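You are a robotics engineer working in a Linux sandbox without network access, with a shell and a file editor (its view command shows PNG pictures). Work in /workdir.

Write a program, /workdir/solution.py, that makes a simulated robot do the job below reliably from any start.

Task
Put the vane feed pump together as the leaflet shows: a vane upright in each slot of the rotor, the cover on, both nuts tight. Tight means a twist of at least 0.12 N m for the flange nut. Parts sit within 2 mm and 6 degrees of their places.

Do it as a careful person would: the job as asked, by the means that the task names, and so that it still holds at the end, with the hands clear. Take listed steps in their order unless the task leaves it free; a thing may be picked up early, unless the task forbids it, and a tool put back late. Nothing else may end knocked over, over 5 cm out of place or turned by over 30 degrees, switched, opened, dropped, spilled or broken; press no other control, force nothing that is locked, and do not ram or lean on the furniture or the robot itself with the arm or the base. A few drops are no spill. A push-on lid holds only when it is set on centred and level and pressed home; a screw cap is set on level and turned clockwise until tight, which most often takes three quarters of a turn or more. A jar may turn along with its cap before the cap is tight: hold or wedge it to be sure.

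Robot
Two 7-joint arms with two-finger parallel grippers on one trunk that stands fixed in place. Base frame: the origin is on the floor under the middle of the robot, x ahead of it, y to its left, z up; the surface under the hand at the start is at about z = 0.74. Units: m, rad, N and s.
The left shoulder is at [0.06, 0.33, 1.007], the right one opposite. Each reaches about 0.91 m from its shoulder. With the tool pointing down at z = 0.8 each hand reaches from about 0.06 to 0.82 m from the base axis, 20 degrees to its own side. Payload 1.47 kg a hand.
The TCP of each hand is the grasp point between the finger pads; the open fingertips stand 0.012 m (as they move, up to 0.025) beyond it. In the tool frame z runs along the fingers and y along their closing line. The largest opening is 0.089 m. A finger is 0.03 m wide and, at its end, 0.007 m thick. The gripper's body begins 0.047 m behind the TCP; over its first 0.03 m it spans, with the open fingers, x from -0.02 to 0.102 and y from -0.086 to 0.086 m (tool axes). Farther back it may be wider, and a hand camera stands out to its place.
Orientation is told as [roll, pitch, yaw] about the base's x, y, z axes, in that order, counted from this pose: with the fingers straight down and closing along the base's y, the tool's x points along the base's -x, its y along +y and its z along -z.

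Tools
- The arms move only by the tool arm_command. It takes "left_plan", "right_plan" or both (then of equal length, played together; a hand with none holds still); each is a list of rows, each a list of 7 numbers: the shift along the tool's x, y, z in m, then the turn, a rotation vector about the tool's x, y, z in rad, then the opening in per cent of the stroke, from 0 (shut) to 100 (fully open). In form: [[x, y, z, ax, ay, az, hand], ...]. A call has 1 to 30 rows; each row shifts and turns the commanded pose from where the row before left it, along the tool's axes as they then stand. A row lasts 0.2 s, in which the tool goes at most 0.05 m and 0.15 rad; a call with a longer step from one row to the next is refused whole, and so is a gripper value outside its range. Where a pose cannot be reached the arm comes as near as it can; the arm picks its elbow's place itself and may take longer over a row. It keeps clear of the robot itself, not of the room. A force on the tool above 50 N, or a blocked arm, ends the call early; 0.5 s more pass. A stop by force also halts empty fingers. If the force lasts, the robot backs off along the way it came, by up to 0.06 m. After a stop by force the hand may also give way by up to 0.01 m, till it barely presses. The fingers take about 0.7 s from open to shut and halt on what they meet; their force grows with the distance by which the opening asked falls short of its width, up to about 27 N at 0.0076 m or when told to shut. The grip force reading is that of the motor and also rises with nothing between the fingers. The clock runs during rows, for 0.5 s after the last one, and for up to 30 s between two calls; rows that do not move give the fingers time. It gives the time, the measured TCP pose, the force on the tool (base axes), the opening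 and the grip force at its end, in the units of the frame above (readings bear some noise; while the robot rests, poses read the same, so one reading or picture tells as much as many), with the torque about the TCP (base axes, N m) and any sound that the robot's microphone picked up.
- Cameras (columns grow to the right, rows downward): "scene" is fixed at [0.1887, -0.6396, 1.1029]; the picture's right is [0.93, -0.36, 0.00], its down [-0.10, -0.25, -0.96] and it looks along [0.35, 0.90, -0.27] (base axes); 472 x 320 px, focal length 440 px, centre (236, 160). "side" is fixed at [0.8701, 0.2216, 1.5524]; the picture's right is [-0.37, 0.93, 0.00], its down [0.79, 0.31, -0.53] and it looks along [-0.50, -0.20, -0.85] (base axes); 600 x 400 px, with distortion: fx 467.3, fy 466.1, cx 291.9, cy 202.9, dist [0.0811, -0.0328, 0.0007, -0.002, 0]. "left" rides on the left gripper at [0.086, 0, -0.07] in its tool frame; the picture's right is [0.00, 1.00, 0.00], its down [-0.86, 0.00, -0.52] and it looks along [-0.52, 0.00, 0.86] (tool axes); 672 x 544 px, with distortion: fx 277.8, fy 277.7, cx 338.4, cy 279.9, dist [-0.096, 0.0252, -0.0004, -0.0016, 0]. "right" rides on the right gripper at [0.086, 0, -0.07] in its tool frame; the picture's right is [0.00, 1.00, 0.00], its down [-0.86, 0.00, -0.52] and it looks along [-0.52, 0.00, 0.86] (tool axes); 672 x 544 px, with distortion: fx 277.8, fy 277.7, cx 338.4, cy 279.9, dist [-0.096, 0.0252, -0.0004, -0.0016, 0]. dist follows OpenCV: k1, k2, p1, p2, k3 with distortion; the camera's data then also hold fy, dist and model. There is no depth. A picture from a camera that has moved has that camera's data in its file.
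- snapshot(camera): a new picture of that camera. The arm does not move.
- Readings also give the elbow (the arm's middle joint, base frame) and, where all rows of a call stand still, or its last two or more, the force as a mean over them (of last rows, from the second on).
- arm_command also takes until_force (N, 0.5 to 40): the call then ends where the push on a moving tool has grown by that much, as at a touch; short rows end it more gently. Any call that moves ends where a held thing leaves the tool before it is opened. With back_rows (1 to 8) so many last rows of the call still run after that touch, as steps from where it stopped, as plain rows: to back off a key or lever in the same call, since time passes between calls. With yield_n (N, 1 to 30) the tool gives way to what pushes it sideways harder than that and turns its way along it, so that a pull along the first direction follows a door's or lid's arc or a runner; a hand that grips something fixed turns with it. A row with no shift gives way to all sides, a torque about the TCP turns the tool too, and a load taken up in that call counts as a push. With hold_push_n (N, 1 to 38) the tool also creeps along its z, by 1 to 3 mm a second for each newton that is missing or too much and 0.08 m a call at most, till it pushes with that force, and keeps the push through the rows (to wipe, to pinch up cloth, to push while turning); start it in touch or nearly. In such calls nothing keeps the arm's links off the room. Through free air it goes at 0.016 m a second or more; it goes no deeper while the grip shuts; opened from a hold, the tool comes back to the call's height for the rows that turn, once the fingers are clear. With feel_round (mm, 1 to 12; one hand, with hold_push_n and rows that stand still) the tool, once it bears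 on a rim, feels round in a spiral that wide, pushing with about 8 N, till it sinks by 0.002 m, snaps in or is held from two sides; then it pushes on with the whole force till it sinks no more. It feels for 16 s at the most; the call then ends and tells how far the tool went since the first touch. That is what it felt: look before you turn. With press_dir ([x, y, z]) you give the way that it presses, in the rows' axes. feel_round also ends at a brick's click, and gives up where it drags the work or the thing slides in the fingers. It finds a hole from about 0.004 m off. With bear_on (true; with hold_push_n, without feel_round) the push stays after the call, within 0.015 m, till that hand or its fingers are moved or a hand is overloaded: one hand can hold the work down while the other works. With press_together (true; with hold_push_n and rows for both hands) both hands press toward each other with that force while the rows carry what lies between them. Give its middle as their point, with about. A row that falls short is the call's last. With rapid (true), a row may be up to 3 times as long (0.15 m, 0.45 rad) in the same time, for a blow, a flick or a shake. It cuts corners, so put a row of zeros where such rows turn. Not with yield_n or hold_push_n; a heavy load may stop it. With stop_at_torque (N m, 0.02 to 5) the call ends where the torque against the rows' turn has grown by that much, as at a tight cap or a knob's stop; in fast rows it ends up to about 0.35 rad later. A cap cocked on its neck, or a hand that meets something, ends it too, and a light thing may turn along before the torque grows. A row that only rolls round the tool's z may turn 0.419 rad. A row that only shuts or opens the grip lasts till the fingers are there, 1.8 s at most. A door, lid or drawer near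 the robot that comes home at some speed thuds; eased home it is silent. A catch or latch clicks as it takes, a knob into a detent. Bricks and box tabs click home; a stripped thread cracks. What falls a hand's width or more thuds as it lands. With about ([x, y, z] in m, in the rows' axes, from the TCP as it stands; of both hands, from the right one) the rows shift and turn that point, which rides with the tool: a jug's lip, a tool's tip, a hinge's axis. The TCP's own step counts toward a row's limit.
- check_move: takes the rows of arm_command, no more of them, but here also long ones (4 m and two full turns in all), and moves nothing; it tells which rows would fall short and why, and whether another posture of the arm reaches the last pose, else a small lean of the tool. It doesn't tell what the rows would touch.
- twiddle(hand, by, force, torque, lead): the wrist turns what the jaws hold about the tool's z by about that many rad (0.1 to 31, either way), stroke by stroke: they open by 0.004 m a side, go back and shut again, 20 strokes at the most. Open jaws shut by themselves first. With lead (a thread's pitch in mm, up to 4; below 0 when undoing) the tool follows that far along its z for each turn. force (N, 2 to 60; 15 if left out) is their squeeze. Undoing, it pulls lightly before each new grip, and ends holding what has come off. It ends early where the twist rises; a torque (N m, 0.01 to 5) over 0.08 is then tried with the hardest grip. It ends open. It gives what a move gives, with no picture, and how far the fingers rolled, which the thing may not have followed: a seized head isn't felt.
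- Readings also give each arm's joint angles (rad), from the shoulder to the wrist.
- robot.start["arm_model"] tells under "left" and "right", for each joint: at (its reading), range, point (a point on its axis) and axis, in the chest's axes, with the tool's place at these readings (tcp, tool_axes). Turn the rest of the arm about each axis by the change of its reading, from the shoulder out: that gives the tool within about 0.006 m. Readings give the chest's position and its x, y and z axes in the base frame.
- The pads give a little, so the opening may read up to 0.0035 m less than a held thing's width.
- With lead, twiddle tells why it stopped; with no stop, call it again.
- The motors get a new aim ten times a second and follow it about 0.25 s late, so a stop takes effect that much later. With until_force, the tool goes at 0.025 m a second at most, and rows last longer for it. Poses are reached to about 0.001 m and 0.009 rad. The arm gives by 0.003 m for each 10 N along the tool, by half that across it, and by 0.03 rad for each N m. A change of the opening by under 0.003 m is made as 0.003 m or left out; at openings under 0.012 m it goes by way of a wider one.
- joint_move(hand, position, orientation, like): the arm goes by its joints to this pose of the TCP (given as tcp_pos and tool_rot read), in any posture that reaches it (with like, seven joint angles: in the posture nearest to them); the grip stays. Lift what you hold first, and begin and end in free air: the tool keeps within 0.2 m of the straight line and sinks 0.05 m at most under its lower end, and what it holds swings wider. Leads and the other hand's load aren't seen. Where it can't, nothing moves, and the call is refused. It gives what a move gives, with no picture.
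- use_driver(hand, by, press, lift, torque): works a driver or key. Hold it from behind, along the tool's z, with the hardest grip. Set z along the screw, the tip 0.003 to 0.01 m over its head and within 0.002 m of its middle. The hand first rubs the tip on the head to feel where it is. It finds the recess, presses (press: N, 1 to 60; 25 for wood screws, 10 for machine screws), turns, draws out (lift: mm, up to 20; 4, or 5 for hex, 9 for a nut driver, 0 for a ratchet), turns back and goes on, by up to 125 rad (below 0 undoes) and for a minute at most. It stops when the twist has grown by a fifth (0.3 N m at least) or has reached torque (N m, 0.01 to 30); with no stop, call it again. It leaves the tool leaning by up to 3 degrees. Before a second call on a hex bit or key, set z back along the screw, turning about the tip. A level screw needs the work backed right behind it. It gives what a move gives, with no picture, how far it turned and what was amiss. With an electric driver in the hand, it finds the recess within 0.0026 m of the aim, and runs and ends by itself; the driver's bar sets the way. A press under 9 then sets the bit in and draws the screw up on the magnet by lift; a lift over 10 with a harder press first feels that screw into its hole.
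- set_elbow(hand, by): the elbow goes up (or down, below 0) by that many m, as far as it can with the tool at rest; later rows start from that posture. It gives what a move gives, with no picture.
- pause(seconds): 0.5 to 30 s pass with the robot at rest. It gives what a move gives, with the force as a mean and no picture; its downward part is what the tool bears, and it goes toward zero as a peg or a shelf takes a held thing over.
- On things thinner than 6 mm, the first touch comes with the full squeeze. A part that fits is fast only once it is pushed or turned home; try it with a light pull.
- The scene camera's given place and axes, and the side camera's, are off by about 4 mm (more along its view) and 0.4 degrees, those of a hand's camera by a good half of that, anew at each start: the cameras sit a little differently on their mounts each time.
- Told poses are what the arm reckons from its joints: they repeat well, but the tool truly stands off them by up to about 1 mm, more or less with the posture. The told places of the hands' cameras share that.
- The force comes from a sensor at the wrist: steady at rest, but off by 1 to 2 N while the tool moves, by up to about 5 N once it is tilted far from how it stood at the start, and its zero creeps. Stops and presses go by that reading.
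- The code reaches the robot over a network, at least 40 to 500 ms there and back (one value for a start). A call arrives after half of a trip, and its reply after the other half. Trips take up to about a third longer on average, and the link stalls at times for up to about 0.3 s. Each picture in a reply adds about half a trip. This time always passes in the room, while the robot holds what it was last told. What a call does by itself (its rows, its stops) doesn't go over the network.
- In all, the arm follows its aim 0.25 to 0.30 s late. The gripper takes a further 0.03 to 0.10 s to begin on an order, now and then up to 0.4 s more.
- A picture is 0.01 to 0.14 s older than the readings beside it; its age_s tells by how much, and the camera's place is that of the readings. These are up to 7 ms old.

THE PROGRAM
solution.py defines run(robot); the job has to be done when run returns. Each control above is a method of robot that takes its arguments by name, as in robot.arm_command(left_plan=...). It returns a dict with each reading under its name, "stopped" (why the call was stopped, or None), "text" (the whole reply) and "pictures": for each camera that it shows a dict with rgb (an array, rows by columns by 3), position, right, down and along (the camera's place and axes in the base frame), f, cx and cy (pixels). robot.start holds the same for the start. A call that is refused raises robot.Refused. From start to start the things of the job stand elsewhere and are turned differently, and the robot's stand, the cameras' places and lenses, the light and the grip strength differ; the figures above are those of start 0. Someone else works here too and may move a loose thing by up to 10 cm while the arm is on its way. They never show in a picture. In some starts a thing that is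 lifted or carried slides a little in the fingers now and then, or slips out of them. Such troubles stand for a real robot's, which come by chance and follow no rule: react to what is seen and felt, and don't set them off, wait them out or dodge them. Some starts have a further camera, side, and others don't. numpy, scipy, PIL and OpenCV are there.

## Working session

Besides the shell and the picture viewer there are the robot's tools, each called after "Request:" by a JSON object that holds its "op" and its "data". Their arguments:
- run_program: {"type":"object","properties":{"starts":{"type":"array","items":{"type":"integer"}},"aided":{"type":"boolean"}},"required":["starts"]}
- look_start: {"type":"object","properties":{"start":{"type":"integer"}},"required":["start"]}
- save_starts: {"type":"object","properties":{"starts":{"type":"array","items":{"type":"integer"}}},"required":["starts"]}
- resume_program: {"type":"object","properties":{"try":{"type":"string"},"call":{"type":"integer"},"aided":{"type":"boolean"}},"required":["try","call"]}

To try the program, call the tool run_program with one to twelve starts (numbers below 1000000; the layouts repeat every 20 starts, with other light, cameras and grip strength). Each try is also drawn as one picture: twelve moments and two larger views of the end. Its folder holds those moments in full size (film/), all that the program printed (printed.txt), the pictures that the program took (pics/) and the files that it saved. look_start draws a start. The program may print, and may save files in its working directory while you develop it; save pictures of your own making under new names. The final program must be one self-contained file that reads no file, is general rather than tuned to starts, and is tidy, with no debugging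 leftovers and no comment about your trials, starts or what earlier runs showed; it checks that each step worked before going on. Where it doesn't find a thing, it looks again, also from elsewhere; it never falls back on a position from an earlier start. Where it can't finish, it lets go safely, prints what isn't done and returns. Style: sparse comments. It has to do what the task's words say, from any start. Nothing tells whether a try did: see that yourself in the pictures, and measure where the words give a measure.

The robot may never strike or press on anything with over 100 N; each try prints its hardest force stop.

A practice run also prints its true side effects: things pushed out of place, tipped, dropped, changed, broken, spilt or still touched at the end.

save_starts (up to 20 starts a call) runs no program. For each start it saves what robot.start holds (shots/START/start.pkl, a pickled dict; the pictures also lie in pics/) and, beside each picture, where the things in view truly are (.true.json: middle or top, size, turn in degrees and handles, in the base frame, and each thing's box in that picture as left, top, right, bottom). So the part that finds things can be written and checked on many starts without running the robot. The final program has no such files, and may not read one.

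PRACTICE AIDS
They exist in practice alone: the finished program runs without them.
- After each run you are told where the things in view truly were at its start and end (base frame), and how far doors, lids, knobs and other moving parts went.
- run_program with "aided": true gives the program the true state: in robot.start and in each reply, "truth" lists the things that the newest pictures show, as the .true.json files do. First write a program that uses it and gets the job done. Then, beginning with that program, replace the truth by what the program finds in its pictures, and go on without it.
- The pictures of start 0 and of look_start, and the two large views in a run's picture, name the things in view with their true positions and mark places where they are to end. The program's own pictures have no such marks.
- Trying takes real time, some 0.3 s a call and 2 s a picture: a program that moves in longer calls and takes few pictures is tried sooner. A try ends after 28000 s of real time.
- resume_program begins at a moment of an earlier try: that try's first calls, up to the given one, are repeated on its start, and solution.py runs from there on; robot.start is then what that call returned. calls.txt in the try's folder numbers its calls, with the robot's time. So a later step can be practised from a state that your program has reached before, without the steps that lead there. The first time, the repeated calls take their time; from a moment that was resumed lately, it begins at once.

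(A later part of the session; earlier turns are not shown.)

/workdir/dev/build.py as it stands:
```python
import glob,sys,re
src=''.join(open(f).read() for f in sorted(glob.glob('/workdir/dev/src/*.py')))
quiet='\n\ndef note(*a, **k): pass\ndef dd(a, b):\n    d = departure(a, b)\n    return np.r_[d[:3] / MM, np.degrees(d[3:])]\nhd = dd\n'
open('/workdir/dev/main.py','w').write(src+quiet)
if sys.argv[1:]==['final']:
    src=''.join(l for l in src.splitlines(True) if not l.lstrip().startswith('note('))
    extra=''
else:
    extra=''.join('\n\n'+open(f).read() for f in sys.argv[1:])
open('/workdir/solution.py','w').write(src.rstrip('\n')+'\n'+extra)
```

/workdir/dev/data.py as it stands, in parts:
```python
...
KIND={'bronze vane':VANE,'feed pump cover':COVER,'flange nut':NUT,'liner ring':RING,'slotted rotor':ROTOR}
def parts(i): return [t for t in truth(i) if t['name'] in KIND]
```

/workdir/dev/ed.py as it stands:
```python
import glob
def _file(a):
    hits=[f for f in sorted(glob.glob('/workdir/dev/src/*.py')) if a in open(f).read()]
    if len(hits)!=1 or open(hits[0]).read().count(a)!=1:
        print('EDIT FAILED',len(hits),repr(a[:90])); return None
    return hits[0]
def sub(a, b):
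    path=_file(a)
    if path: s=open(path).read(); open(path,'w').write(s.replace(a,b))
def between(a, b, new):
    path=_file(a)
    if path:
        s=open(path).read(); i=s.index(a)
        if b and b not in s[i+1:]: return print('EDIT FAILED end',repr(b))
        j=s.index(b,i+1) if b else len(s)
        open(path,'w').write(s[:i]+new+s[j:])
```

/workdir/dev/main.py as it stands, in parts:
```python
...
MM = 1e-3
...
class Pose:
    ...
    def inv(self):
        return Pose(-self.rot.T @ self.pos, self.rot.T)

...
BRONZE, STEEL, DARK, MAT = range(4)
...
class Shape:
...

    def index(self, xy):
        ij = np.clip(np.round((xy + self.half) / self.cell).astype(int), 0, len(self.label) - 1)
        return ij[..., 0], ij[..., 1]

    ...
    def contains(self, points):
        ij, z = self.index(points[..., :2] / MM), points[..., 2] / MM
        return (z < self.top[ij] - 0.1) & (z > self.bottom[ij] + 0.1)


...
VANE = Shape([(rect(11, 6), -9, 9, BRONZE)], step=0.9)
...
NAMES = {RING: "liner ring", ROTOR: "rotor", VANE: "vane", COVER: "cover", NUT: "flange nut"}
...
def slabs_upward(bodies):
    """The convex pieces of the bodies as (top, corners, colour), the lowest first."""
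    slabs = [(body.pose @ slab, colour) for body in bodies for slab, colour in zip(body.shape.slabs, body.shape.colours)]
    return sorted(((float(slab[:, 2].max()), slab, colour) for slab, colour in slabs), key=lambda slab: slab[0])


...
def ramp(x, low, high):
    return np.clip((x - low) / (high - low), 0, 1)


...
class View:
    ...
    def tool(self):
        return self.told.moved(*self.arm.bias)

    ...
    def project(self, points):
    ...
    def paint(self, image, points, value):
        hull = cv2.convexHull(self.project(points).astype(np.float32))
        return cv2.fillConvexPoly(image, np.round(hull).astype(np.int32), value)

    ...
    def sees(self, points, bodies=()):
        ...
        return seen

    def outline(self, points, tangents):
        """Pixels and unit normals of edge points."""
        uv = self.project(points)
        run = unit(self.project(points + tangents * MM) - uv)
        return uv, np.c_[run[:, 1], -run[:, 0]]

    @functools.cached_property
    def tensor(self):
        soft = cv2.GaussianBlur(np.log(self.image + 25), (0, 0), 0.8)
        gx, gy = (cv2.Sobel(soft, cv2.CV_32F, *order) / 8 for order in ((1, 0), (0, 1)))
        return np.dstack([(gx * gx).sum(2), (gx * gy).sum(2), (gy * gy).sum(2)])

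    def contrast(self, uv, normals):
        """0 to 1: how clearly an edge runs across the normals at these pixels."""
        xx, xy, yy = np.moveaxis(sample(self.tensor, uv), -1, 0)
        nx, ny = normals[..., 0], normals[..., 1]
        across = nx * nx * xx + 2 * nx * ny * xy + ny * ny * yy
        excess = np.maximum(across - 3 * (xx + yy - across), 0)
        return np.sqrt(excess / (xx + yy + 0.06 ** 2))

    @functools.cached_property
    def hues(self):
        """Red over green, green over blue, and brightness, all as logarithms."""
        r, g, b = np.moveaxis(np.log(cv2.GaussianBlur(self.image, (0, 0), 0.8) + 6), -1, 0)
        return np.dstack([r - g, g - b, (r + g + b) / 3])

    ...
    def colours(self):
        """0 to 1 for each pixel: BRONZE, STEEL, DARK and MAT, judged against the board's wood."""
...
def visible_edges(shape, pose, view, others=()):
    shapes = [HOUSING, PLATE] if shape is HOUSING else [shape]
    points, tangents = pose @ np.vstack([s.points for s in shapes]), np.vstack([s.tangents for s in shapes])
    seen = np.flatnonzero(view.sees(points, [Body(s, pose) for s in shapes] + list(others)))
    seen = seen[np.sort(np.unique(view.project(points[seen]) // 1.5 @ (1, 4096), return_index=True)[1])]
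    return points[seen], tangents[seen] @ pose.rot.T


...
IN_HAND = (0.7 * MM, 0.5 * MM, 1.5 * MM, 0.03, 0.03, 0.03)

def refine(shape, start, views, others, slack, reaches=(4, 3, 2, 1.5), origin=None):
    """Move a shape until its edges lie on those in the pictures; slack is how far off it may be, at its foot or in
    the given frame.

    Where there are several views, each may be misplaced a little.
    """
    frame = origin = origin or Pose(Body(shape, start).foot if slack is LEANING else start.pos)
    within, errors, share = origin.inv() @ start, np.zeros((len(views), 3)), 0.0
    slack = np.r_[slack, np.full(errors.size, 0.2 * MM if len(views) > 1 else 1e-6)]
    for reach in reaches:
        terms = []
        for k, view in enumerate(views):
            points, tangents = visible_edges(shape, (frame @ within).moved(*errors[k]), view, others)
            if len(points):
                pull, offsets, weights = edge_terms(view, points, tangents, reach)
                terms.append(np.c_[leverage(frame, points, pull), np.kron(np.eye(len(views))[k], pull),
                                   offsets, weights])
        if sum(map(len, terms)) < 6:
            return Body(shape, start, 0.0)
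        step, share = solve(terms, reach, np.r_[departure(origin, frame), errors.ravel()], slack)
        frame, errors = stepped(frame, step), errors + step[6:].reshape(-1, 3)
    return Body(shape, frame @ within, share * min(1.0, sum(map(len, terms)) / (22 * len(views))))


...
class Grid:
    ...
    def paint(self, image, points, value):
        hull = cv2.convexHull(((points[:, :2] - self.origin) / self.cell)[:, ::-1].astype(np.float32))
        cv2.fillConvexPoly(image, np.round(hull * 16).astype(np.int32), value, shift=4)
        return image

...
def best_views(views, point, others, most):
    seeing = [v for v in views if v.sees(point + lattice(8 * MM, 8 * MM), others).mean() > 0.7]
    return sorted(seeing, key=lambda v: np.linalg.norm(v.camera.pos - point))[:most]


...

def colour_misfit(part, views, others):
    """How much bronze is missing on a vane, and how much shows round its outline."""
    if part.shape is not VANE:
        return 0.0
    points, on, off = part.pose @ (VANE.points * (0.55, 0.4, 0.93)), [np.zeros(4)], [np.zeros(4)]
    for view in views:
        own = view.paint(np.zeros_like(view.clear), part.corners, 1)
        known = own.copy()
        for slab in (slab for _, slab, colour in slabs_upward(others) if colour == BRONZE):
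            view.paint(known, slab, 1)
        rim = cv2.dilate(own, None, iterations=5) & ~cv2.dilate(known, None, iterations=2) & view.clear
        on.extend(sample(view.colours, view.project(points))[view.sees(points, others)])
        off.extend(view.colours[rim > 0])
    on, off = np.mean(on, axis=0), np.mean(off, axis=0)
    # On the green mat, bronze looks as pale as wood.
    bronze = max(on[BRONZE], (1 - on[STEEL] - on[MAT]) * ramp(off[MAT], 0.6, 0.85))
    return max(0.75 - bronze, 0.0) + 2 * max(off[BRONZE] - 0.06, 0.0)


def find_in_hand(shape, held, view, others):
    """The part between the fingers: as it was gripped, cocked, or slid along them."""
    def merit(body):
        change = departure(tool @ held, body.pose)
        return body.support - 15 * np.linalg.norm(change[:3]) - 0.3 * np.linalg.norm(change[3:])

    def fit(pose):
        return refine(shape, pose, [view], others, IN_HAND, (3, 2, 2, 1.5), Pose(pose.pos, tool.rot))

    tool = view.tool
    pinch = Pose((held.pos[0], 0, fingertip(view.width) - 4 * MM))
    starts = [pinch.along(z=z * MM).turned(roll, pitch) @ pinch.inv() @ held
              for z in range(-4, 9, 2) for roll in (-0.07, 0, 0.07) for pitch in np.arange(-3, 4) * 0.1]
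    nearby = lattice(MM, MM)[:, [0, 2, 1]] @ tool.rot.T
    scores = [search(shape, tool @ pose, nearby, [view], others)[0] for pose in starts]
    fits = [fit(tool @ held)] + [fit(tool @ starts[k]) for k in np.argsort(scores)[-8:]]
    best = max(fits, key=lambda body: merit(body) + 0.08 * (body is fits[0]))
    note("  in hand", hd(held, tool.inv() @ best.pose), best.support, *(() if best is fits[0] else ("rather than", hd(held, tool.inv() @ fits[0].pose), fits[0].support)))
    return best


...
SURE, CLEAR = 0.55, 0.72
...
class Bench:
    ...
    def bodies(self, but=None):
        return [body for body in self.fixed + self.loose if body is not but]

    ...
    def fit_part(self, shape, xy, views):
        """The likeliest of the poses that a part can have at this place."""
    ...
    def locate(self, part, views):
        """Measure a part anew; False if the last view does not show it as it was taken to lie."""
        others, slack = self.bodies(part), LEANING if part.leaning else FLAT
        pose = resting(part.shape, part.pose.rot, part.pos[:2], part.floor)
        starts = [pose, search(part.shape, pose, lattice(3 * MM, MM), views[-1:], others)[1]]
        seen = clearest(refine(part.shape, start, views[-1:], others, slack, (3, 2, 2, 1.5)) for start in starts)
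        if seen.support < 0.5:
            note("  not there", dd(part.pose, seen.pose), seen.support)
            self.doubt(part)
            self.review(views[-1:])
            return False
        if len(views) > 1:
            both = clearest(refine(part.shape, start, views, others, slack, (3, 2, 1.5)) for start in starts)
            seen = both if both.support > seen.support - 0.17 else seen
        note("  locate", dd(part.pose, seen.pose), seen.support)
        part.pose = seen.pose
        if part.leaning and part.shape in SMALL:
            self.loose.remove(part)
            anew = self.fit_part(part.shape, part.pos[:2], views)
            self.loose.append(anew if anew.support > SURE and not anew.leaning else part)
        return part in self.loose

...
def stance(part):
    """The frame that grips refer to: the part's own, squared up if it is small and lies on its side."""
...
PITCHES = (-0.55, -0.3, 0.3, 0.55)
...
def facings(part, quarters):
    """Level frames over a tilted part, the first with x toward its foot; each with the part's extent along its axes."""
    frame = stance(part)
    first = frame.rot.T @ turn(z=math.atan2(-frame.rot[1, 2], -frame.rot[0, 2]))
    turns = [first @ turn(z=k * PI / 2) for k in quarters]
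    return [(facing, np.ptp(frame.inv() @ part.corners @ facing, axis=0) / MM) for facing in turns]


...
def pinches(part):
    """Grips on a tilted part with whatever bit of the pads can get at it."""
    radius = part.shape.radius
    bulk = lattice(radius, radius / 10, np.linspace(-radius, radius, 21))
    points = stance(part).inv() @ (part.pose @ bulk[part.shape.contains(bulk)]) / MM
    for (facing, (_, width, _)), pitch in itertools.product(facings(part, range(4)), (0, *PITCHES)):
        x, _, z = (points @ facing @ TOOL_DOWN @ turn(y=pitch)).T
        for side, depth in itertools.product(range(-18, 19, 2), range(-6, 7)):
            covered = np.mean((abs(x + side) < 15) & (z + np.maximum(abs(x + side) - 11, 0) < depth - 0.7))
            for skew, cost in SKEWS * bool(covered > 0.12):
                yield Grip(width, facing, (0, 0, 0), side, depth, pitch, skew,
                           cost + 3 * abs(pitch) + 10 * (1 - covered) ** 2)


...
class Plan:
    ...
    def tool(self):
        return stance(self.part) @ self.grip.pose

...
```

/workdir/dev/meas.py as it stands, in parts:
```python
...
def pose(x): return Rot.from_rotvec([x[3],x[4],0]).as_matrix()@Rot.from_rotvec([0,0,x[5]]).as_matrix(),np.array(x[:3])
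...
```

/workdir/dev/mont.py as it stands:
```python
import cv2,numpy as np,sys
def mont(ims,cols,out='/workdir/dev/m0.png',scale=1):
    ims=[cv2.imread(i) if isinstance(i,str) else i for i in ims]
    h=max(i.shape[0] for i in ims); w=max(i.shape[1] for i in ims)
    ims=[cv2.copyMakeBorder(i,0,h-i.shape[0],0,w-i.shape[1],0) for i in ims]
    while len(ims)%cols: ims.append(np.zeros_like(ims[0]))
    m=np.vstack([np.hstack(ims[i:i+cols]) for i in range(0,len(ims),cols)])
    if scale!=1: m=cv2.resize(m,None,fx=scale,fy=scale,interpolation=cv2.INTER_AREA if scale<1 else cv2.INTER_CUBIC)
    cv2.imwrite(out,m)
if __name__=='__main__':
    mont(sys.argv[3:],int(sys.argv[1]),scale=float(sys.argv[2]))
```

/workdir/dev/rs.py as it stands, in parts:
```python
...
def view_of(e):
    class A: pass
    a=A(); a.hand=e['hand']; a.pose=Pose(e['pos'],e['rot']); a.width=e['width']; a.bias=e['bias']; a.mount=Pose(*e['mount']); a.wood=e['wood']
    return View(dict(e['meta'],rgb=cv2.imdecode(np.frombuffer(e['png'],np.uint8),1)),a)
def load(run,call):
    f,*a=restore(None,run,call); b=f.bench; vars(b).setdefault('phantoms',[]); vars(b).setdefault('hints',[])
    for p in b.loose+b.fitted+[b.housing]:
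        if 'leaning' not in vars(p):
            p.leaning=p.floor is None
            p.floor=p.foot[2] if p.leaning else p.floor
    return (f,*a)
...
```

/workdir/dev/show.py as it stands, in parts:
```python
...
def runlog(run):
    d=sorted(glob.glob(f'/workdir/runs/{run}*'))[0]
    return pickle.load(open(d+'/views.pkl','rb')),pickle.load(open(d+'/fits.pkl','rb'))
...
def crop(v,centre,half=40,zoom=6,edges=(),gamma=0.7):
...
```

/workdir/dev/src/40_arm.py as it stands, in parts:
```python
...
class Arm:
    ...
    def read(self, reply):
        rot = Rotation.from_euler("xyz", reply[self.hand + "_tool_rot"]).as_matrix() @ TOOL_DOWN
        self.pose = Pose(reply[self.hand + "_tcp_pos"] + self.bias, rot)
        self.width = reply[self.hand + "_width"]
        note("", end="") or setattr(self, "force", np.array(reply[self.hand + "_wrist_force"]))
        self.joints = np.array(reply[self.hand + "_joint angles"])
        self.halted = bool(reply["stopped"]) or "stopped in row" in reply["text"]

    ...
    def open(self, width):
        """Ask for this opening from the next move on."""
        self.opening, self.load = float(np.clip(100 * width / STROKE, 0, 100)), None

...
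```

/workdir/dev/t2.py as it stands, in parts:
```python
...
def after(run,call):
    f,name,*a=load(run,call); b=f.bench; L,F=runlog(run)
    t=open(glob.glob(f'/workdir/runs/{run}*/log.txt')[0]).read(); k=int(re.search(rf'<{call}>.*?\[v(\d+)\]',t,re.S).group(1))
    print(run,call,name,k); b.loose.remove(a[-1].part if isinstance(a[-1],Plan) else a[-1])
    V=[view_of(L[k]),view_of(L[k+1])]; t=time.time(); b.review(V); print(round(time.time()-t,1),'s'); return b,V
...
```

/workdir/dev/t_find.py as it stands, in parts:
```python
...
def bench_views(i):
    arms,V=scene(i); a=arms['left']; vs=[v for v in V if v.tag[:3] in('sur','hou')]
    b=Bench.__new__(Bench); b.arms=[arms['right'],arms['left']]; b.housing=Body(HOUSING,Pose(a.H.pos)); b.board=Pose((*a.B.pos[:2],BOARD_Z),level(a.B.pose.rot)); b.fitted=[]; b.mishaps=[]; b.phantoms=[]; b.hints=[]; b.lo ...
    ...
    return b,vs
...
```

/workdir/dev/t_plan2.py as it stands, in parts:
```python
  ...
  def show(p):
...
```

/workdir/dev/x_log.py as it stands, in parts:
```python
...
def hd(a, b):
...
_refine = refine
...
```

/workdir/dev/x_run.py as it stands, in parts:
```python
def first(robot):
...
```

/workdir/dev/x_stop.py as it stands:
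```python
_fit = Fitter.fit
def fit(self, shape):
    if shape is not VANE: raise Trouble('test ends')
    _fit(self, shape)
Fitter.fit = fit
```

```bash
cd /workdir/dev; ./lg 024_start37 | grep -vE '^ [0-9]+ \[|try | seen |repose' | cut -c1-150 | head -150
```

```text
<202><202>VANE plan_shift left [546.97 92.66 819.64] tilt 46 cost 4.74 grip 4.19 lift 0.0
[v0] locate [-0.01 -0.01 0.02 -0.38 0.29 -0.29] 1.0
[v1] locate [-0.04 -0.05 0.17 0.24 -1.21 -0.47] 0.98
<207><207>VANE plan_shift left [546.7 89.33 825.5] tilt 90 cost 0.7 grip 0.12 lift 0.0
[v2] locate [0.04 0.04 -0.1 -2.11 -0. 0.] 0.77
[v3] locate [0.22 -0.01 -0.01 -0.15 -0. -0.] 0.77
<212> at part [0.3 0.45 -0.22 0.23 -0. -0.26] False
 gripped 6.1 6.0 [0.6 -0.1 0.1]
<217> set down [-0.48 0.44 -7.44 0. 0.29 -0.1] True [0.2 -0.4 -0.2] 6.1
<223> straighten left [1.63 0.29 -1.44 2.21 0.37 0.92 -0.6]
 spot vane [494.77 221.22 757.6] 90.0 0.83 False
<229><229>VANE plan_shift left [547.73 60.09 817.07] tilt 11 cost 6.41 grip 5.75 lift 0.0
[v6] locate [-2.89 -0.99 -0.71 -1.48 -4.79 4.72] 0.83
<231><231>VANE plan_fit left [546.74 63.04 816.79] tilt 11 cost 8.31 grip 6.5 lift 5.0
[v7] locate [1.13 1.11 0.22 3.07 0.64 -0.56] 1.0
<233>PUSH HOME vane [-0.49 0.19 -0.01 -0. -0. 1.03]
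 pressed -0.23 True [-0.1 -0.8 0.3] 0.0
[v8] check [-0.12 0.56 -0. -0.53 -0.19 0.25] 0.59 0.03
<241><241>VANE plan_stand left [494.77 221.22 757.6] tilt 90 cost 1.84 grip 0.5 lift 0.0
[v9] locate [0.18 0.38 0.15 1.29 0. 0.] 0.64
[v10] locate [0.53 0.02 0.02 0.24 0. -0.] 0.84
<246> at part [0.3 -0.45 0.43 -0.29 0. -0.07] False
 gripped 6.1 6.0 [0.1 -0.3 1.1]
 set down [-0.88 0.3 0.34 0.11 0.01 -0.] True [1.2 0.4 -1.1] 6.1
<262><262>VANE plan_fit left [537.67 84.78 829.] tilt 0 cost 0.56 grip 0.0 lift 8.11
[v11] locate [0.06 -0.11 -0.17 0. 0. 0.12] 0.98
[v12] locate [0.04 -0.15 0.36 0. 0. -0.29] 0.9
<266> at part [-0.14 -0.2 -0.57 0.11 -0.28 0.34] False
 gripped 6.1 6.0 [0.2 -0.8 -0.3]
<271>[v13] in hand [1.59 0.22 4.67 -0.25 17.64 -0.19] 0.69 rather than [0.18 0.16 0.64 -0.31 -0.9 0.23] 0.32
 down [-2.28 0.56 -10.11 0.12 -0.08 0.26] False [-1.2 0. 3.] 6.1
 pressed 11.32 True [0.1 -0.7 -0.1] 0.0
 NOT SEATED
 spot vane [547.02 92.59 820.76] 42.92 0.89 True
<287><287>VANE plan_fit left [547.02 92.59 820.76] tilt 43 cost 6.85 grip 4.0 lift 5.11
[v16] locate [0.01 -0.03 0. 0.18 -0.25 0.34] 0.97
<289><289>VANE plan_stand right [546.97 91.57 824.8] tilt 90 cost 1.39 grip 0 lift 0.0
[v17] locate [-0.14 -0.06 -0.98 2.6 0. -0.] 0.75
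[v18] locate [0.05 -0.38 -2.2 -2.54 0. -0.] 0.74
<295> at part [0.88 -0.43 0.01 0.29 0.4 -0.36] False
 gripped 6.1 6.0 [-0.5 -0.8 1.]
 set down [4.58 -1.37 0.4 0.05 -0.08 0.2] True [-0.1 -0.6 0.8] 6.1
<311><311>VANE plan_fit right [537.62 65.97 829.] tilt 0 cost 0.73 grip 0.0 lift 8.11
[v19] not there [-0.73 0.08 -0.04 -0. 0. -16.6] 0.49
<313> TOUR right
 spot vane [548.6 65.61 825.48] 90.0 0.67 False
<323>VANE plan_stand right [548.6 65.61 825.48] tilt 90 cost 0.35 grip 0 lift 0.0
[v25] locate [0.27 -0.37 -0.6 1.22 -0. -0.] 0.82
[v26] locate [-0.2 0.03 0.01 -0.31 -0. -0.] 0.74
<328> at part [0.52 0.21 0.23 0.11 -0.11 0.23] False
 gripped 6.1 6.0 [-0.4 -0.5 0.5]
 set down [-0.35 -0.3 0.72 0.01 0.01 0.01] True [0.7 -0.3 1.] 6.1
<344><344>VANE plan_fit right [556.48 84.73 829.] tilt 0 cost 1.03 grip 0.0 lift 8.11
[v27] locate [1.15 1.04 -0.19 0. 0. -2.31] 0.76
[v28] locate [-0.02 -0.03 -0.12 0. 0. -0.9] 0.67
<348> at part [-0.07 0.47 0.41 -0. -0.11 0.12] False
 gripped 6.1 6.0 [-0.5 -0.3 0.5]
<353>[v29] in hand [-0.04 0. -0.34 0.02 -0.88 -0.03] 0.59
 down [0.13 -0.33 -7.83 0.28 0.1 -0.05] False [0. -0.5 0.4] 6.1
 pressed 0.13 True [-0.3 -0.9 1.2] 0.0
[v30] check [0.13 0.31 0.02 0.1 0.29 -0.2] 0.55 0.0
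<368><368>COVER plan_fit right [406. 18.36 752.08] tilt 0 cost 0.46 grip 0.0 lift 0.0
[v31] locate [-1.09 -1.37 -0.24 -0.01 -0. 0.] 0.84
[v32] locate [0.07 0.12 0.47 -0.01 0. -0.05] 0.81
<373> at part [-0.2 0.03 0. 0.09 -0.24 -0.13] False
 gripped 22.1 22.0 [-0.8 -0.4 0.9]
<378>[v33] in hand [-0.04 -0.35 -0.74 -0.06 0.4 0.33] 0.76
 down [0.11 -0.33 -0.62 0.11 -0.01 0.15] False [-1.1 -1. 2.1] 22.1
 pressed 0.17 True [-0.2 -0.5 1.] 0.0
[v34] check [-0.08 -1.66 0.15 0.02 -0.21 0.1] 0.73 0.0
<390><390>FLANGE NUT plan_stand right [386.16 -117.98 748.57] tilt 94 cost 1.23 grip 0 lift 0.0
[v35] locate [-0.28 1.19 2.56 -1.65 0. -0.11] 0.51
[v36] locate [-0.98 0.38 -0.19 0.71 0. 0.05] 0.62
<395> at part [-0.05 -0.75 -0.29 0.23 0.23 -0.28] False
 gripped 13.9 17.8 [-0.7 0.4 0.6]
 set down [2.31 0.43 0.12 -0.46 0.01 -0.01] True [0.2 0.2 1.] 13.9
<411><411>FLANGE NUT plan_fit right [521.15 75.41 832.3] tilt 0 cost 3.13 grip 0.7 lift 0.0
[v37] locate [1.74 -0.09 0.6 0. 0. 0.85] 0.84
[v38] locate [-0.06 0.1 0.04 0. 0. 0.58] 0.77
<415> at part [0.15 0.25 -0.26 -0. 0. 0.11] False
 gripped 13.9 14.0 [-0.5 -0.1 0.8]
<420>[v39] in hand [-0.01 -0.27 -0.37 0.05 0.25 -0.08] 0.72
 down [1.04 0.1 -8.48 0.17 0.08 -0.02] True [-0.2 0. 0.4] 13.9
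 pressed 7.8 True [-0.6 -0.2 1.2] 10.5
[v40] check [1.12 0.07 0.08 0.08 -0.09 0.53] 0.77 0.0
<433><433>FLANGE NUT plan_shift right [445.02 -149.21 748.03] tilt 100 cost 3.25 grip 2.74 lift 0.0
[v41] locate [-0.81 0.03 -0.89 0. -0.37 0.06] 0.69
[v42] locate [0.12 -0.05 0.21 0. -0.78 0.13] 0.62
<438> at part [0.28 0.08 1.04 -0.23 0.29 -0.2] False
 gripped 18.0 17.8 [-0.4 -0.3 0.7]
<443> set down [0.82 0.14 0.41 0.01 0.11 0.02] True [0.1 -0.3 0.7] 18.0
<455> HINT [470.04 -62.81 760.12] 0.53
 spot flange nut [469.8 -62.54 760.12] 99.69 0.55 False
<459>FLANGE NUT plan_stand right [469.8 -62.54 760.12] tilt 100 cost 0.82 grip 0 lift 0.0
[v47] locate [1. 0.6 2.13 -0. 1.46 -0.25] 0.73
[v48] locate [0.09 -0.06 -0.03 0. 0.35 -0.06] 0.71
<465> at part [-0.03 0.03 0.83 -0. -0.11 -0.37] False
 gripped 16.0 17.8 [-0.2 -0.1 0.6]
 set down [1.99 -0.22 -0. -0.12 0.01 -0.01] True [0.1 0.2 0.5] 16.0
<481><481>FLANGE NUT plan_fit left [521.15 75.41 832.3] tilt 0 cost 3.74 grip 0.7 lift 0.0
[v49] locate [0.16 0.45 0.74 0. -0. -0.16] 0.67
[v50] locate [0.1 0.12 -0.31 0. -0. 8.89] 0.67
<486> at part [-1.9 0.4 0.46 -0.11 -0.4 0.53] False
 gripped 16.0 14.0 [0.6 -1. 0.3]
<491>[v51] in hand [0.36 0.07 0.13 0.01 0.65 -0.32] 0.41
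 down [-0.22 -0.2 -7.8 -0.5 0.13 0.42] True [1.2 -1. 0.9] 13.9
 pressed 7.18 True [0.3 -0.9 1.3] 10.5
[v52] check [-0.01 0.01 -0.09 0.45 0.93 -0.19] 0.78 0.0
<505>TIGHTEN left 7.8
 twiddle 16.0 16.0 7 None [0.2 -0.9 -0.1]
 height [0.22 -0.34 -4.98 -0.84 0.16 17.64]
 twiddle 16.0 16.0 7 None [0.5 -0.6 0.]
 height [0.03 -0.46 -1.98 -0.44 -0.74 34.13]
 twiddle 12.95 7.59 5 the twist at the wrist rose to the torque asked for [0.4 -0.4 0.1]
 height [0. 0.26 -0.48 0.25 -0.21 56.82]
 pressed -0.52 True [0.3 -0.6 0.8] 10.5
<520>TIGHTEN left 7.18
 twiddle 16.0 16.0 7 None [0.5 -0.4 0.4]
 height [-0.4 0.2 -4.18 -0.36 -0.34 16.92]
 twiddle 16.0 16.0 8 None [0.1 -0.5 0.1]
 height [0.32 0.87 -2.38 0.69 -0.28 33.93]
 twiddle 14.96 4.64 4 it turns too hard, or the strokes slip, at about 0.15 N m [0.2 -0.6 0.]
 height [0.28 0.01 0.02 0.11 -0.12 138.73]
 pressed -0.02 True [0.3 0.1 1.4] 9.9
<535>TIGHTEN left 0.0
 twiddle 3.02 1.43 2 the twist at the wrist rose to the torque asked for [0.1 -0.4 0.2]
 height [0.04 0.23 0.52 0.22 -0.23 43.44]
 pressed -0.02 True [0.4 -0.1 1.] 10.5
<546>TIGHTEN left 0.0
 twiddle 3.02 3.02 2 None [0.5 -0.5 -0.1]
 height [-0.9 0.7 0.42 0.17 -0.01 172.62]
 twiddle 3.02 0.04 2 the twist at the wrist rose to the torque asked for [0.5 -0.6 0.4]
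 height [-0.07 -0.05 0.62 -0.2 -0.25 58.71]
 pressed -0.62 True [0.3 -0.1 0.7] 10.5
<559>TIGHTEN left 0.0
 twiddle 3.02 1.45 2 the twist at the wrist rose to the torque asked for [0.2 -0.4 0.2]
 height [0.29 0.55 0.12 0. 0. 52.73]
 pressed -0.22 True [0.2 -0.3 1.1] 10.5
```

```bash
cd /workdir/dev; cat > t_x.py <<'E'
exec(open('rs.py').read())
import show,mont
ims=[]
for run,call,k in (('024_start37',271,13),('021_start37',158,37)):
    f,name,plan=load(run,call); L,F=runlog(run); v=view_of(L[k]); b=f.bench
    p=find_in_hand(VANE,plan.held,v,b.fixed); q=_refine(VANE,v.tool@plan.held,[v],b.fixed,IN_HAND,(3,2,2,1.5),Pose((v.tool@plan.held).pos,v.tool.rot))
    print(plan.held.pos/MM, colour_misfit(p,[v],b.fixed), colour_misfit(q,[v],b.fixed))
    for pts in ([],[visible_edges(VANE,p.pose,v,b.fixed)[0]],[visible_edges(VANE,v.tool@plan.held,v,b.fixed)[0]]):
        ims.append(show.crop(v,q.pos,50,200/50,pts))
mont.mont(ims,3)
E
python3 t_x.py
```

```text
  in hand [ 1.59  0.22  4.67 -0.25 17.64 -0.19] 0.69 rather than [ 0.18  0.16  0.64 -0.31 -0.9   0.23] 0.32
[ 4.12  0.   26.85] 0.0 0.0
  in hand [ 1.44  0.14  6.34 -0.33 17.07  0.12] 0.73 rather than [-0.28 -0.   -0.4   0.05 -0.77 -0.06] 0.45
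[ 4.81  0.   24.74] 0.2503353192499992 0.06426281880014217
```

View /workdir/dev/m0.png

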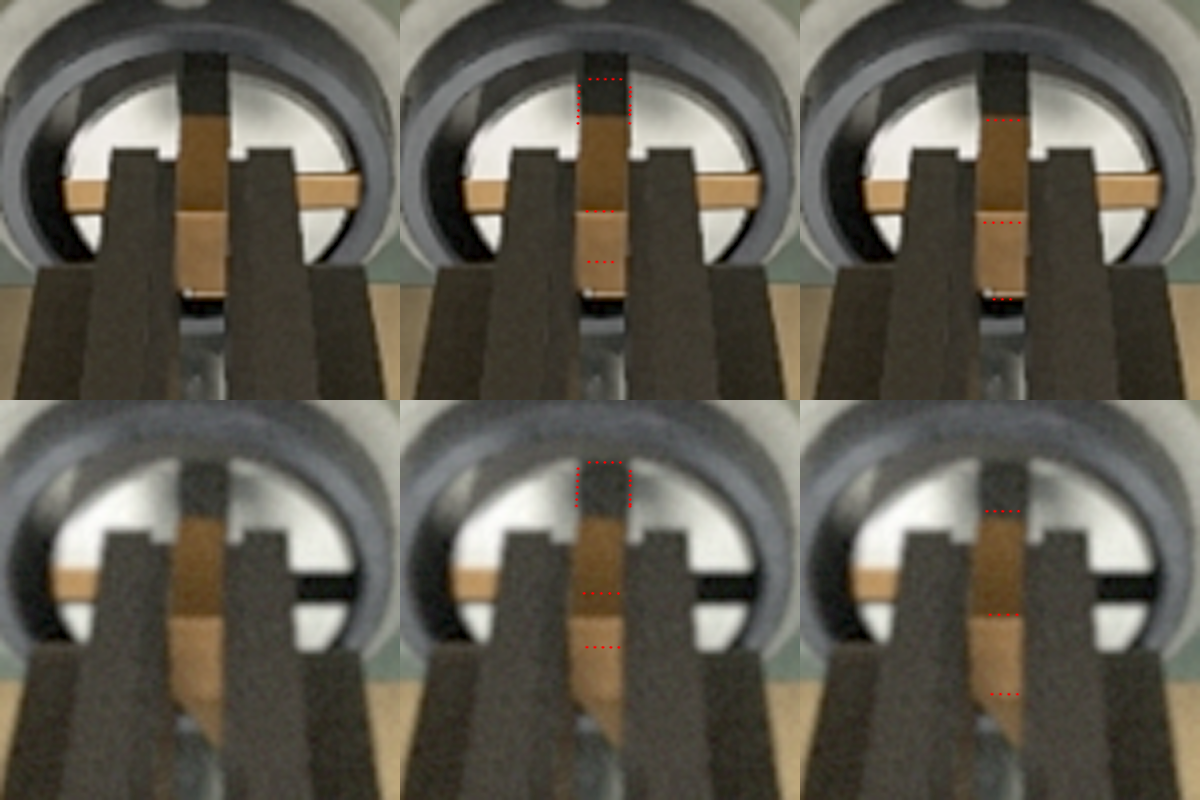

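```bash
cd /workdir/dev; cat > e1.py <<'E'
from ed import *
between('def colour_misfit(', 'def find_in_hand', '''def colour_misfit(part, views, others, least=0.75):
    """How much bronze is missing on a vane, and how much shows round its outline."""
    if part.shape is not VANE:
        return 0.0
    points, on, off = part.pose @ VANE.bulk, [np.zeros(4)], [np.zeros(4)]
    for view in views:
        own, shown = view.paint(np.zeros_like(view.clear), part.corners, 1), np.zeros_like(view.clear)
        u, v = np.round(view.project(points[view.sees(points, others)])).astype(int).T
        shown[v, u], known = 1, own.copy()
        for slab in (slab for _, slab, colour in slabs_upward(others) if colour == BRONZE):
            view.paint(known, slab, 1)
        rim = cv2.dilate(own, None, iterations=5) & ~cv2.dilate(known, None, iterations=2) & view.clear
        on.extend(view.colours[cv2.erode(own, None) & shown > 0])
        off.extend(view.colours[rim > 0])
    on, off = np.mean(on, axis=0), np.mean(off, axis=0)
    # On the green mat, bronze looks as pale as wood.
    bronze = max(on[BRONZE], (1 - on[STEEL] - on[MAT]) * ramp(off[MAT], 0.6, 0.85))
    return max(least - bronze, 0.0) + 2 * max(off[BRONZE] - 0.06, 0.0)


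''')
sub('''    def index(self, xy):
        ij = np.clip(np.round((xy + self.half)''', '''    @functools.cached_property
    def bulk(self):
        """Points spread evenly through the solid."""
        points = np.mgrid[-1:1:24j, -1:1:24j, -1:1:24j].reshape(3, -1).T * self.radius
        return points[self.contains(points)]

    def index(self, xy):
        ij = np.clip(np.round((xy + self.half)''')
between('''    radius = part.shape.radius
    bulk = lattice''', '''    for (facing, (_, width, _)), pitch in itertools.product(facings(part, range(4)), (0, *PITCHES))''', '''    points = stance(part).inv() @ (part.pose @ part.shape.bulk) / MM
''')
sub('reaches=(4, 3, 2, 1.5), origin=None):', 'reaches=(4, 3, 2, 1.5), origin=None, enough=22):')
sub('(22 * len(views))', '(enough * len(views))')
sub('''    Where there are several views, each may be misplaced a little.''', '''    Where there are several views, each may be misplaced a little. With fewer than enough edge points in a view,
    the support is cut.''')
sub('(3, 2, 2, 1.5), Pose(pose.pos, tool.rot))', '(3, 2, 2, 1.5), Pose(pose.pos, tool.rot), 10)')
sub('''        return body.support - 15 * np.linalg.norm(change[:3]) - 0.3 * np.linalg.norm(change[3:])''',
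'''        return (body.support - 2 * colour_misfit(body, [view], others, 1.0)
                - 15 * np.linalg.norm(change[:3]) - 0.3 * np.linalg.norm(change[3:]))''')
sub('''anew if anew.support > SURE and not anew.leaning else part''', '''anew if anew.support > max(SURE, seen.support - 0.12) and not anew.leaning else part''')
E
python3 e1.py; python3 build.py x_log.py x_run.py; cat > t_hand.py <<'E'
exec(open('rs.py').read())
import glob,re,sys,zlib
refine=_refine; N=[]; note=lambda *a,**k:N.append(a)
for d in sorted(glob.glob('/workdir/runs/01[5-9]_*')+glob.glob('/workdir/runs/0[2-9]*'))[int(sys.argv[1])::2]:
    run=d.split('/')[-1]
    try: t=open(d+'/log.txt').read(); L,F=runlog(run)
    except Exception: continue
    out=[]
    for m in re.finditer(r'<(\d+)>\[v(\d+)\]  in hand ([^\n]*)\n(.*?)\n<',t,re.S):
        f,name,*a=load(run,int(m[1]))
        if name!='insert': continue
        plan=a[0]; v=view_of(L[int(m[2])]); N.clear(); p=find_in_hand(plan.part.shape,plan.held,v,f.bench.fixed)
        e=hd(plan.held,v.tool.inv()@p.pose); old=np.array(m[3][1:m[3].index(']')].split(),float)
        big=lambda e: abs(e[:3]).max()>1.5 or abs(e[3:]).max()>2.5
        if big(e) or big(old): print(run,'v'+m[2],NAMES[p.shape],'old',old,'new',e,round(p.support,2),'rather' if len(N[-1])>3 else '', [w for w in ('NOT SEATED','felt','SLIP') if w in m[4]])
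        out.append(1)
    print(run,len(out),end='; ')
E
(python3 t_hand.py 0 > a.txt &); python3 t_hand.py 1 > b.txt; sleep 6; cat a.txt b.txt | tr -s ' '
```

```text
Traceback (most recent call last):
  File "/workdir/dev/t_hand.py", line 12, in <module>
    plan=a[0]; v=view_of(L[int(m[2])]); N.clear(); p=find_in_hand(plan.part.shape,plan.held,v,f.bench.fixed)
                                                     ~~~~~~~~~~~~^^^^^^^^^^^^^^^^^^^^^^^^^^^^^^^^^^^^^^^^^^^
  File "<string>", line 764, in find_in_hand
AttributeError: 'NoneType' object has no attribute 'pos'
Traceback (most recent call last):
  File "/workdir/dev/t_hand.py", line 12, in <module>
    plan=a[0]; v=view_of(L[int(m[2])]); N.clear(); p=find_in_hand(plan.part.shape,plan.held,v,f.bench.fixed)
                                                     ~~~~~~~~~~~~^^^^^^^^^^^^^^^^^^^^^^^^^^^^^^^^^^^^^^^^^^^
  File "<string>", line 764, in find_in_hand
AttributeError: 'NoneType' object has no attribute 'pos'
```

```bash
cd /workdir/dev; sed -i 's/plan=a\[0\]; v=/plan=a[0]; plan.held=vars(plan).get("held") or plan.grip.hold.inv(); v=/' t_hand.py; python3 t_hand.py 0 > a.txt & python3 t_hand.py 1 > b.txt; wait; cat a.txt b.txt | tr -s ' '
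```

```text
015_start27 9; 015_start31 9; 015_start35 v28 vane old [ 0.11 -0.01 0.78 0.08 0.06 0.04] new [-0.19 0.01 1.83 0.02 0.2 0.01] 0.9 rather []
015_start35 5; 016_start37 0; 017_start35 5; 020_start14 1; 020_start35 1; 021_start14 v34 vane old [ 2.05 -0.4 3.06 3.37 17.13 -0.11] new [-0.08 -0.01 -0.25 0.02 0.76 -0.01] 0.73 ['SLIP']
021_start14 3; 021_start35 v28 vane old [-0.38 -0.06 0.41 3.57 -0.68 0.35] new [-0.13 0. 0. -0.01 -0.98 0.02] 1.0 []
021_start35 7; 022_start2 v29 vane old [-0.01 -0.2 0.37 3.84 -0.56 0.15] new [-0.06 -0. 0.39 0.03 -0.5 -0.04] 0.97 []
022_start2 4; 024_start37 v13 vane old [ 1.59 0.22 4.67 -0.25 17.64 -0.19] new [-0.24 0.16 1.4 -0.3 -1.25 0.22] 0.79 rather ['NOT SEATED']
024_start37 5; 015_start29 v42 cover old [ 0.37 0. -1.13 0.07 0.38 0.31] new [ 1.12 0.02 -1.81 0.06 0.38 0.3 ] 0.79 []
015_start29 9; 015_start32 5; 015_start37 v28 vane old [ 0.45 0.23 -0.94 -3.93 -0.22 -0.1 ] new [ 0.46 0.22 -0.86 -3.85 -0.13 -0.16] 0.82 rather []
015_start37 v32 vane old [ 0.02 0.13 0.26 -0.18 -1.06 0.1 ] new [ 0.42 0.17 -1.37 -3.37 0.82 -0.5 ] 0.94 rather []
015_start37 8; 017_start32 6; 017_start37 v24 vane old [-0.01 -0. 0.28 0.02 0.32 -0.03] new [-0. -0.31 0.23 3.99 0.17 0.03] 0.73 rather []
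017_start37 8; 020_start2 0; 020_start37 v44 vane old [-0.22 -0. -0.34 -0.01 -0.63 0.01] new [-0.2 0.32 -0.23 -3.97 -0.34 -0.03] 0.95 rather []
020_start37 4; 021_start2 v34 vane old [-0.21 -0.11 -0.08 0.14 -0.98 -0.33] new [ 0.18 -0.3 -0.61 3.72 -1.09 0.28] 0.95 rather []
021_start2 1; 021_start37 v25 vane old [-0.5 -0.18 0.56 3.85 0.51 0.26] new [-0.5 -0.18 0.56 3.85 0.51 0.26] 0.87 rather []
021_start37 v37 vane old [ 1.44 0.14 6.34 -0.33 17.07 0.12] new [-0.28 -0. -0.4 0.05 -0.77 -0.06] 0.76 ['NOT SEATED']
021_start37 4; 023_start2 1; 
```

```bash
cd /workdir/dev; cat > e1.py <<'E'
from ed import *
sub('0.3 * np.linalg.norm(change[3:]))', 'np.linalg.norm(held.rot @ change[3:] * (4, 0.3, 1)))')
E
python3 e1.py; python3 build.py x_log.py x_run.py; python3 t_hand.py 0 > a.txt & python3 t_hand.py 1 > b.txt; wait; cat a.txt b.txt | tr -s ' ' | sed 's/[0-9]*_start[0-9]* [0-9]*; //g'; python3 t_find.py 0 1 2 3 5 6 7 > a.txt & python3 t_find.py 8 9 11 12 15 16 17 > b.txt; wait; cat a.txt b.txt
```

```text
015_start35 v28 vane old [ 0.11 -0.01 0.78 0.08 0.06 0.04] new [-0.19 0.01 1.83 0.02 0.2 0.01] 0.9 rather []
021_start14 v34 vane old [ 2.05 -0.4 3.06 3.37 17.13 -0.11] new [-0.08 -0.01 -0.25 0.02 0.76 -0.01] 0.73 ['SLIP']
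021_start35 v28 vane old [-0.38 -0.06 0.41 3.57 -0.68 0.35] new [-0.13 0. 0. -0.01 -0.98 0.02] 1.0 []
022_start2 v29 vane old [-0.01 -0.2 0.37 3.84 -0.56 0.15] new [-0.06 -0. 0.39 0.03 -0.5 -0.04] 0.97 []
024_start37 v13 vane old [ 1.59 0.22 4.67 -0.25 17.64 -0.19] new [-0.24 0.16 1.4 -0.3 -1.25 0.22] 0.79 rather ['NOT SEATED']
015_start29 v42 cover old [ 0.37 0. -1.13 0.07 0.38 0.31] new [ 1.12 0.02 -1.81 0.06 0.38 0.3 ] 0.79 []
015_start37 v28 vane old [ 0.45 0.23 -0.94 -3.93 -0.22 -0.1 ] new [-0.06 0.4 0.04 -0.72 0.06 0.49] 0.67 []
021_start37 v25 vane old [-0.5 -0.18 0.56 3.85 0.51 0.26] new [-0.06 -0.33 -0.16 0.19 0.33 -0.49] 0.73 []
021_start37 v37 vane old [ 1.44 0.14 6.34 -0.33 17.07 0.12] new [-0.28 -0. -0.4 0.05 -0.77 -0.06] 0.76 ['NOT SEATED']
0 7.9 co 0.84; ri 0.81; ro 0.84; nu 0.77; nu 0.80; va 0.90; va 0.84; va 0.73; va 0.85; | rejected 
1 23.4 co 0.83; ri 0.79; ro 0.88; nu 0.87; nu 0.62 !![-0.5 -0.6  0. ] t100/95; va 0.92; va 0.86; va 0.84; va 0.85; | rejected 
2 9.2 co 0.85; ri 0.84; ro 0.85; nu 0.78; nu 0.81; va 0.89; va 0.94; va 0.69; va 0.93; | rejected 
3 9.8 co 0.81; ri 0.81L; ro 0.81; nu 0.86; nu 0.82; va 0.90; va 0.88; va 0.84; va 0.88L; | rejected 
5 21.3 co 0.79L; ri 0.81; ro 0.90; nu 0.77; nu 0.75; va 0.84; va 0.85; va 0.80; va 0.84; | rejected 
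6 30.8 co 0.79L; ri 0.78; ro 0.84L; nu 0.80; nu 0.79; va 0.76; va 0.85; va 0.76; va 0.83; | rejected 
7 8.9 co 0.84; ri 0.67; ro 0.89L; nu 0.77; nu 0.82; va 0.84; va 0.79; va 0.73; va 0.83; | rejected 
8 23.5 co 0.83L; ri 0.78; ro 0.90; nu 0.84; nu 0.77; va 0.84; va 0.85; va 0.87; va 0.81; | rejected 
9 27.7 co 0.81L; ri 0.78; ro 0.84; nu 0.84; nu 0.83; va 0.82; va 0.82; va 0.85; va 0.56; | rejected 
11 13.4 co 0.84; ri 0.82; ro 0.86; nu 0.71; nu 0.86; va 0.85; va 0.80; va 0.80; MISSING vane; | rejected 
12 47.5 co 0.78; ri 0.81L; ro 0.83L; nu 0.77; nu 0.83; va 0.89; va 0.81; va 0.84; va 0.87; | rejected 
15 7.9 co 0.85; ri 0.83; ro 0.92; nu 0.78; nu 0.78; va 0.85; va 0.85; va 0.81; va 0.71; | rejected 
16 7.9 co 0.80; ri 0.82; ro 0.80; nu 0.78; nu 0.78; va 0.76; va 0.86; va 0.89; va 0.75; | rejected 
17 7.5 co 0.84; ri 0.74; ro 0.82; nu 0.67; nu 0.67; va 0.72; va 0.80; va 0.80; va 0.93; | rejected 
```

```bash
cd /workdir/dev; cat > t_x.py <<'E'
from t_find import *
import show,mont
ims=[]
for i,z in ((9,745),(11,743),(15,743)):
    b,vs=bench_views(i); t=next(t for t in parts(i) if KIND[t['name']] is VANE and abs(t['centre'][2]/MM-z)<1.5)
    b.loose=[]; p=b.fit_part(VANE,t['centre'][:2],vs); o=b.bodies(); V=best_views(vs,p.pos,o,4); print(i,p.pos/MM,p.support)
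    for v in V:
        own=v.paint(np.zeros_like(v.clear),p.corners,1); m=cv2.erode(own,None)>0; rim=(cv2.dilate(own,None,iterations=5)&~cv2.dilate(own,None,iterations=2))>0
        print('  ',m.sum(),(v.hues[m]-v.arm.wood).mean(0).round(2),v.colours[m].mean(0).round(2),'rim',(v.hues[rim]-v.arm.wood).mean(0).round(2),v.colours[rim].mean(0).round(2))
    ims+=[show.crop(v,p.pos,25,140/25,[]) for v in (V*4)[:4]]
mont.mont(ims,4)
E
python3 t_x.py
```

```text
Traceback (most recent call last):
  File "/workdir/dev/t_x.py", line 6, in <module>
    b.loose=[]; p=b.fit_part(VANE,t['centre'][:2],vs); o=b.bodies(); V=best_views(vs,p.pos,o,4); print(i,p.pos/MM,p.support)
                  ~~~~~~~~~~^^^^^^^^^^^^^^^^^^^^^^^^^
  File "/workdir/dev/main.py", line 1171, in fit_part
    views = best_views(views, np.array([*xy, heights[FINE.index(xy)] + 7 * MM]), self.bodies(), 4)
                                                     ~~~~~~~~~~^^^^
  File "/workdir/dev/main.py", line 542, in index
    ij = np.round((points[..., :2] - self.origin) / self.cell).astype(int)
                   ~~~~~~^^^^^^^^^
TypeError: list indices must be integers or slices, not tuple
```

```bash
cd /workdir/dev; sed -i "s/b.fit_part(VANE,t\['centre'\]\[:2\],vs)/b.fit_part(VANE,np.array(t['centre'][:2]),vs)/" t_x.py; python3 t_x.py
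```

```text
9 [ 393.82 -195.82  745.49] 0.5633439347483182
   116 [ 0.1   0.18 -0.31] [0.79 0.   0.   0.  ] rim [-0.31 -0.1  -0.11] [0.   0.   0.   0.72]
   186 [ 0.03  0.13 -0.52] [0.48 0.   0.   0.  ] rim [-0.24 -0.08 -0.25] [0.   0.01 0.01 0.58]
   119 [ 0.03  0.13 -0.37] [0.58 0.   0.   0.03] rim [-0.27 -0.1  -0.03] [0.   0.   0.   0.65]
   135 [ 0.03  0.15 -0.44] [0.51 0.   0.   0.  ] rim [-0.23 -0.06 -0.2 ] [0.   0.   0.   0.53]
11 [287.94  52.43 742.97] 0.5471046149501991
   291 [ 0.09  0.17 -0.48] [0.65 0.   0.   0.  ] rim [-0.29 -0.08 -0.27] [0.   0.   0.   0.61]
   304 [ 0.09  0.15 -0.17] [0.64 0.   0.   0.01] rim [-0.28 -0.08  0.06] [0.   0.   0.   0.63]
   199 [ 0.12  0.19 -0.15] [0.86 0.   0.   0.  ] rim [-0.3  -0.11 -0.02] [0.   0.   0.   0.71]
   286 [-0.11  0.07  0.2 ] [0.03 0.   0.   0.  ] rim [-0.25 -0.17  0.05] [0.   0.2  0.   0.52]
15 [283.23 167.53 743.  ] 0.7132939214640718
   180 [0.02 0.07 0.52] [0.09 0.   0.   0.  ] rim [-0.31 -0.22  0.3 ] [0.   0.34 0.   0.6 ]
   128 [ 0.12  0.24 -0.3 ] [0.89 0.   0.   0.  ] rim [-0.33 -0.09  0.04] [0.   0.   0.   0.71]
   133 [ 0.09  0.18 -0.18] [0.72 0.   0.   0.  ] rim [-0.28 -0.08  0.19] [0.   0.   0.   0.61]
   74 [ 0.07  0.21 -0.22] [0.84 0.   0.   0.  ] rim [-0.37 -0.12  0.22] [0.   0.   0.   0.82]
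```

```bash
cd /workdir/dev; sed -i 's/ramp(off\[MAT\], 0.6, 0.85)/ramp(off[MAT], 0.35, 0.6)/' src/35_find.py; python3 build.py x_log.py x_run.py; python3 t_find.py 2 9 16 > a.txt & python3 t_find.py 11 15 17 > b.txt; wait; cat a.txt b.txt; ./res 021_start14 266 x_stop.py
```

```text
2 7.4 co 0.85; ri 0.84; ro 0.85; nu 0.78; nu 0.81; va 0.89; va 0.94; va 0.75; va 0.93; | rejected 
9 24.4 co 0.81L; ri 0.78; ro 0.84; nu 0.84; nu 0.83; va 0.82; va 0.82; va 0.73; va 0.85; | rejected 
16 7.1 co 0.80; ri 0.82; ro 0.80; nu 0.78; nu 0.78; va 0.76; va 0.86; va 0.89; va 0.75; | rejected 
11 9.4 co 0.84; ri 0.82; ro 0.86; nu 0.71; nu 0.86; va 0.85; va 0.80; va 0.75; va 0.80; | rejected 
15 7.5 co 0.85; ri 0.83; ro 0.92; nu 0.78; nu 0.78; va 0.85; va 0.85; va 0.81; va 0.91; | rejected 
17 7.4 co 0.84; ri 0.74; ro 0.82; nu 0.67; nu 0.67; va 0.72; va 0.80; va 0.80; va 0.93; | rejected 
```

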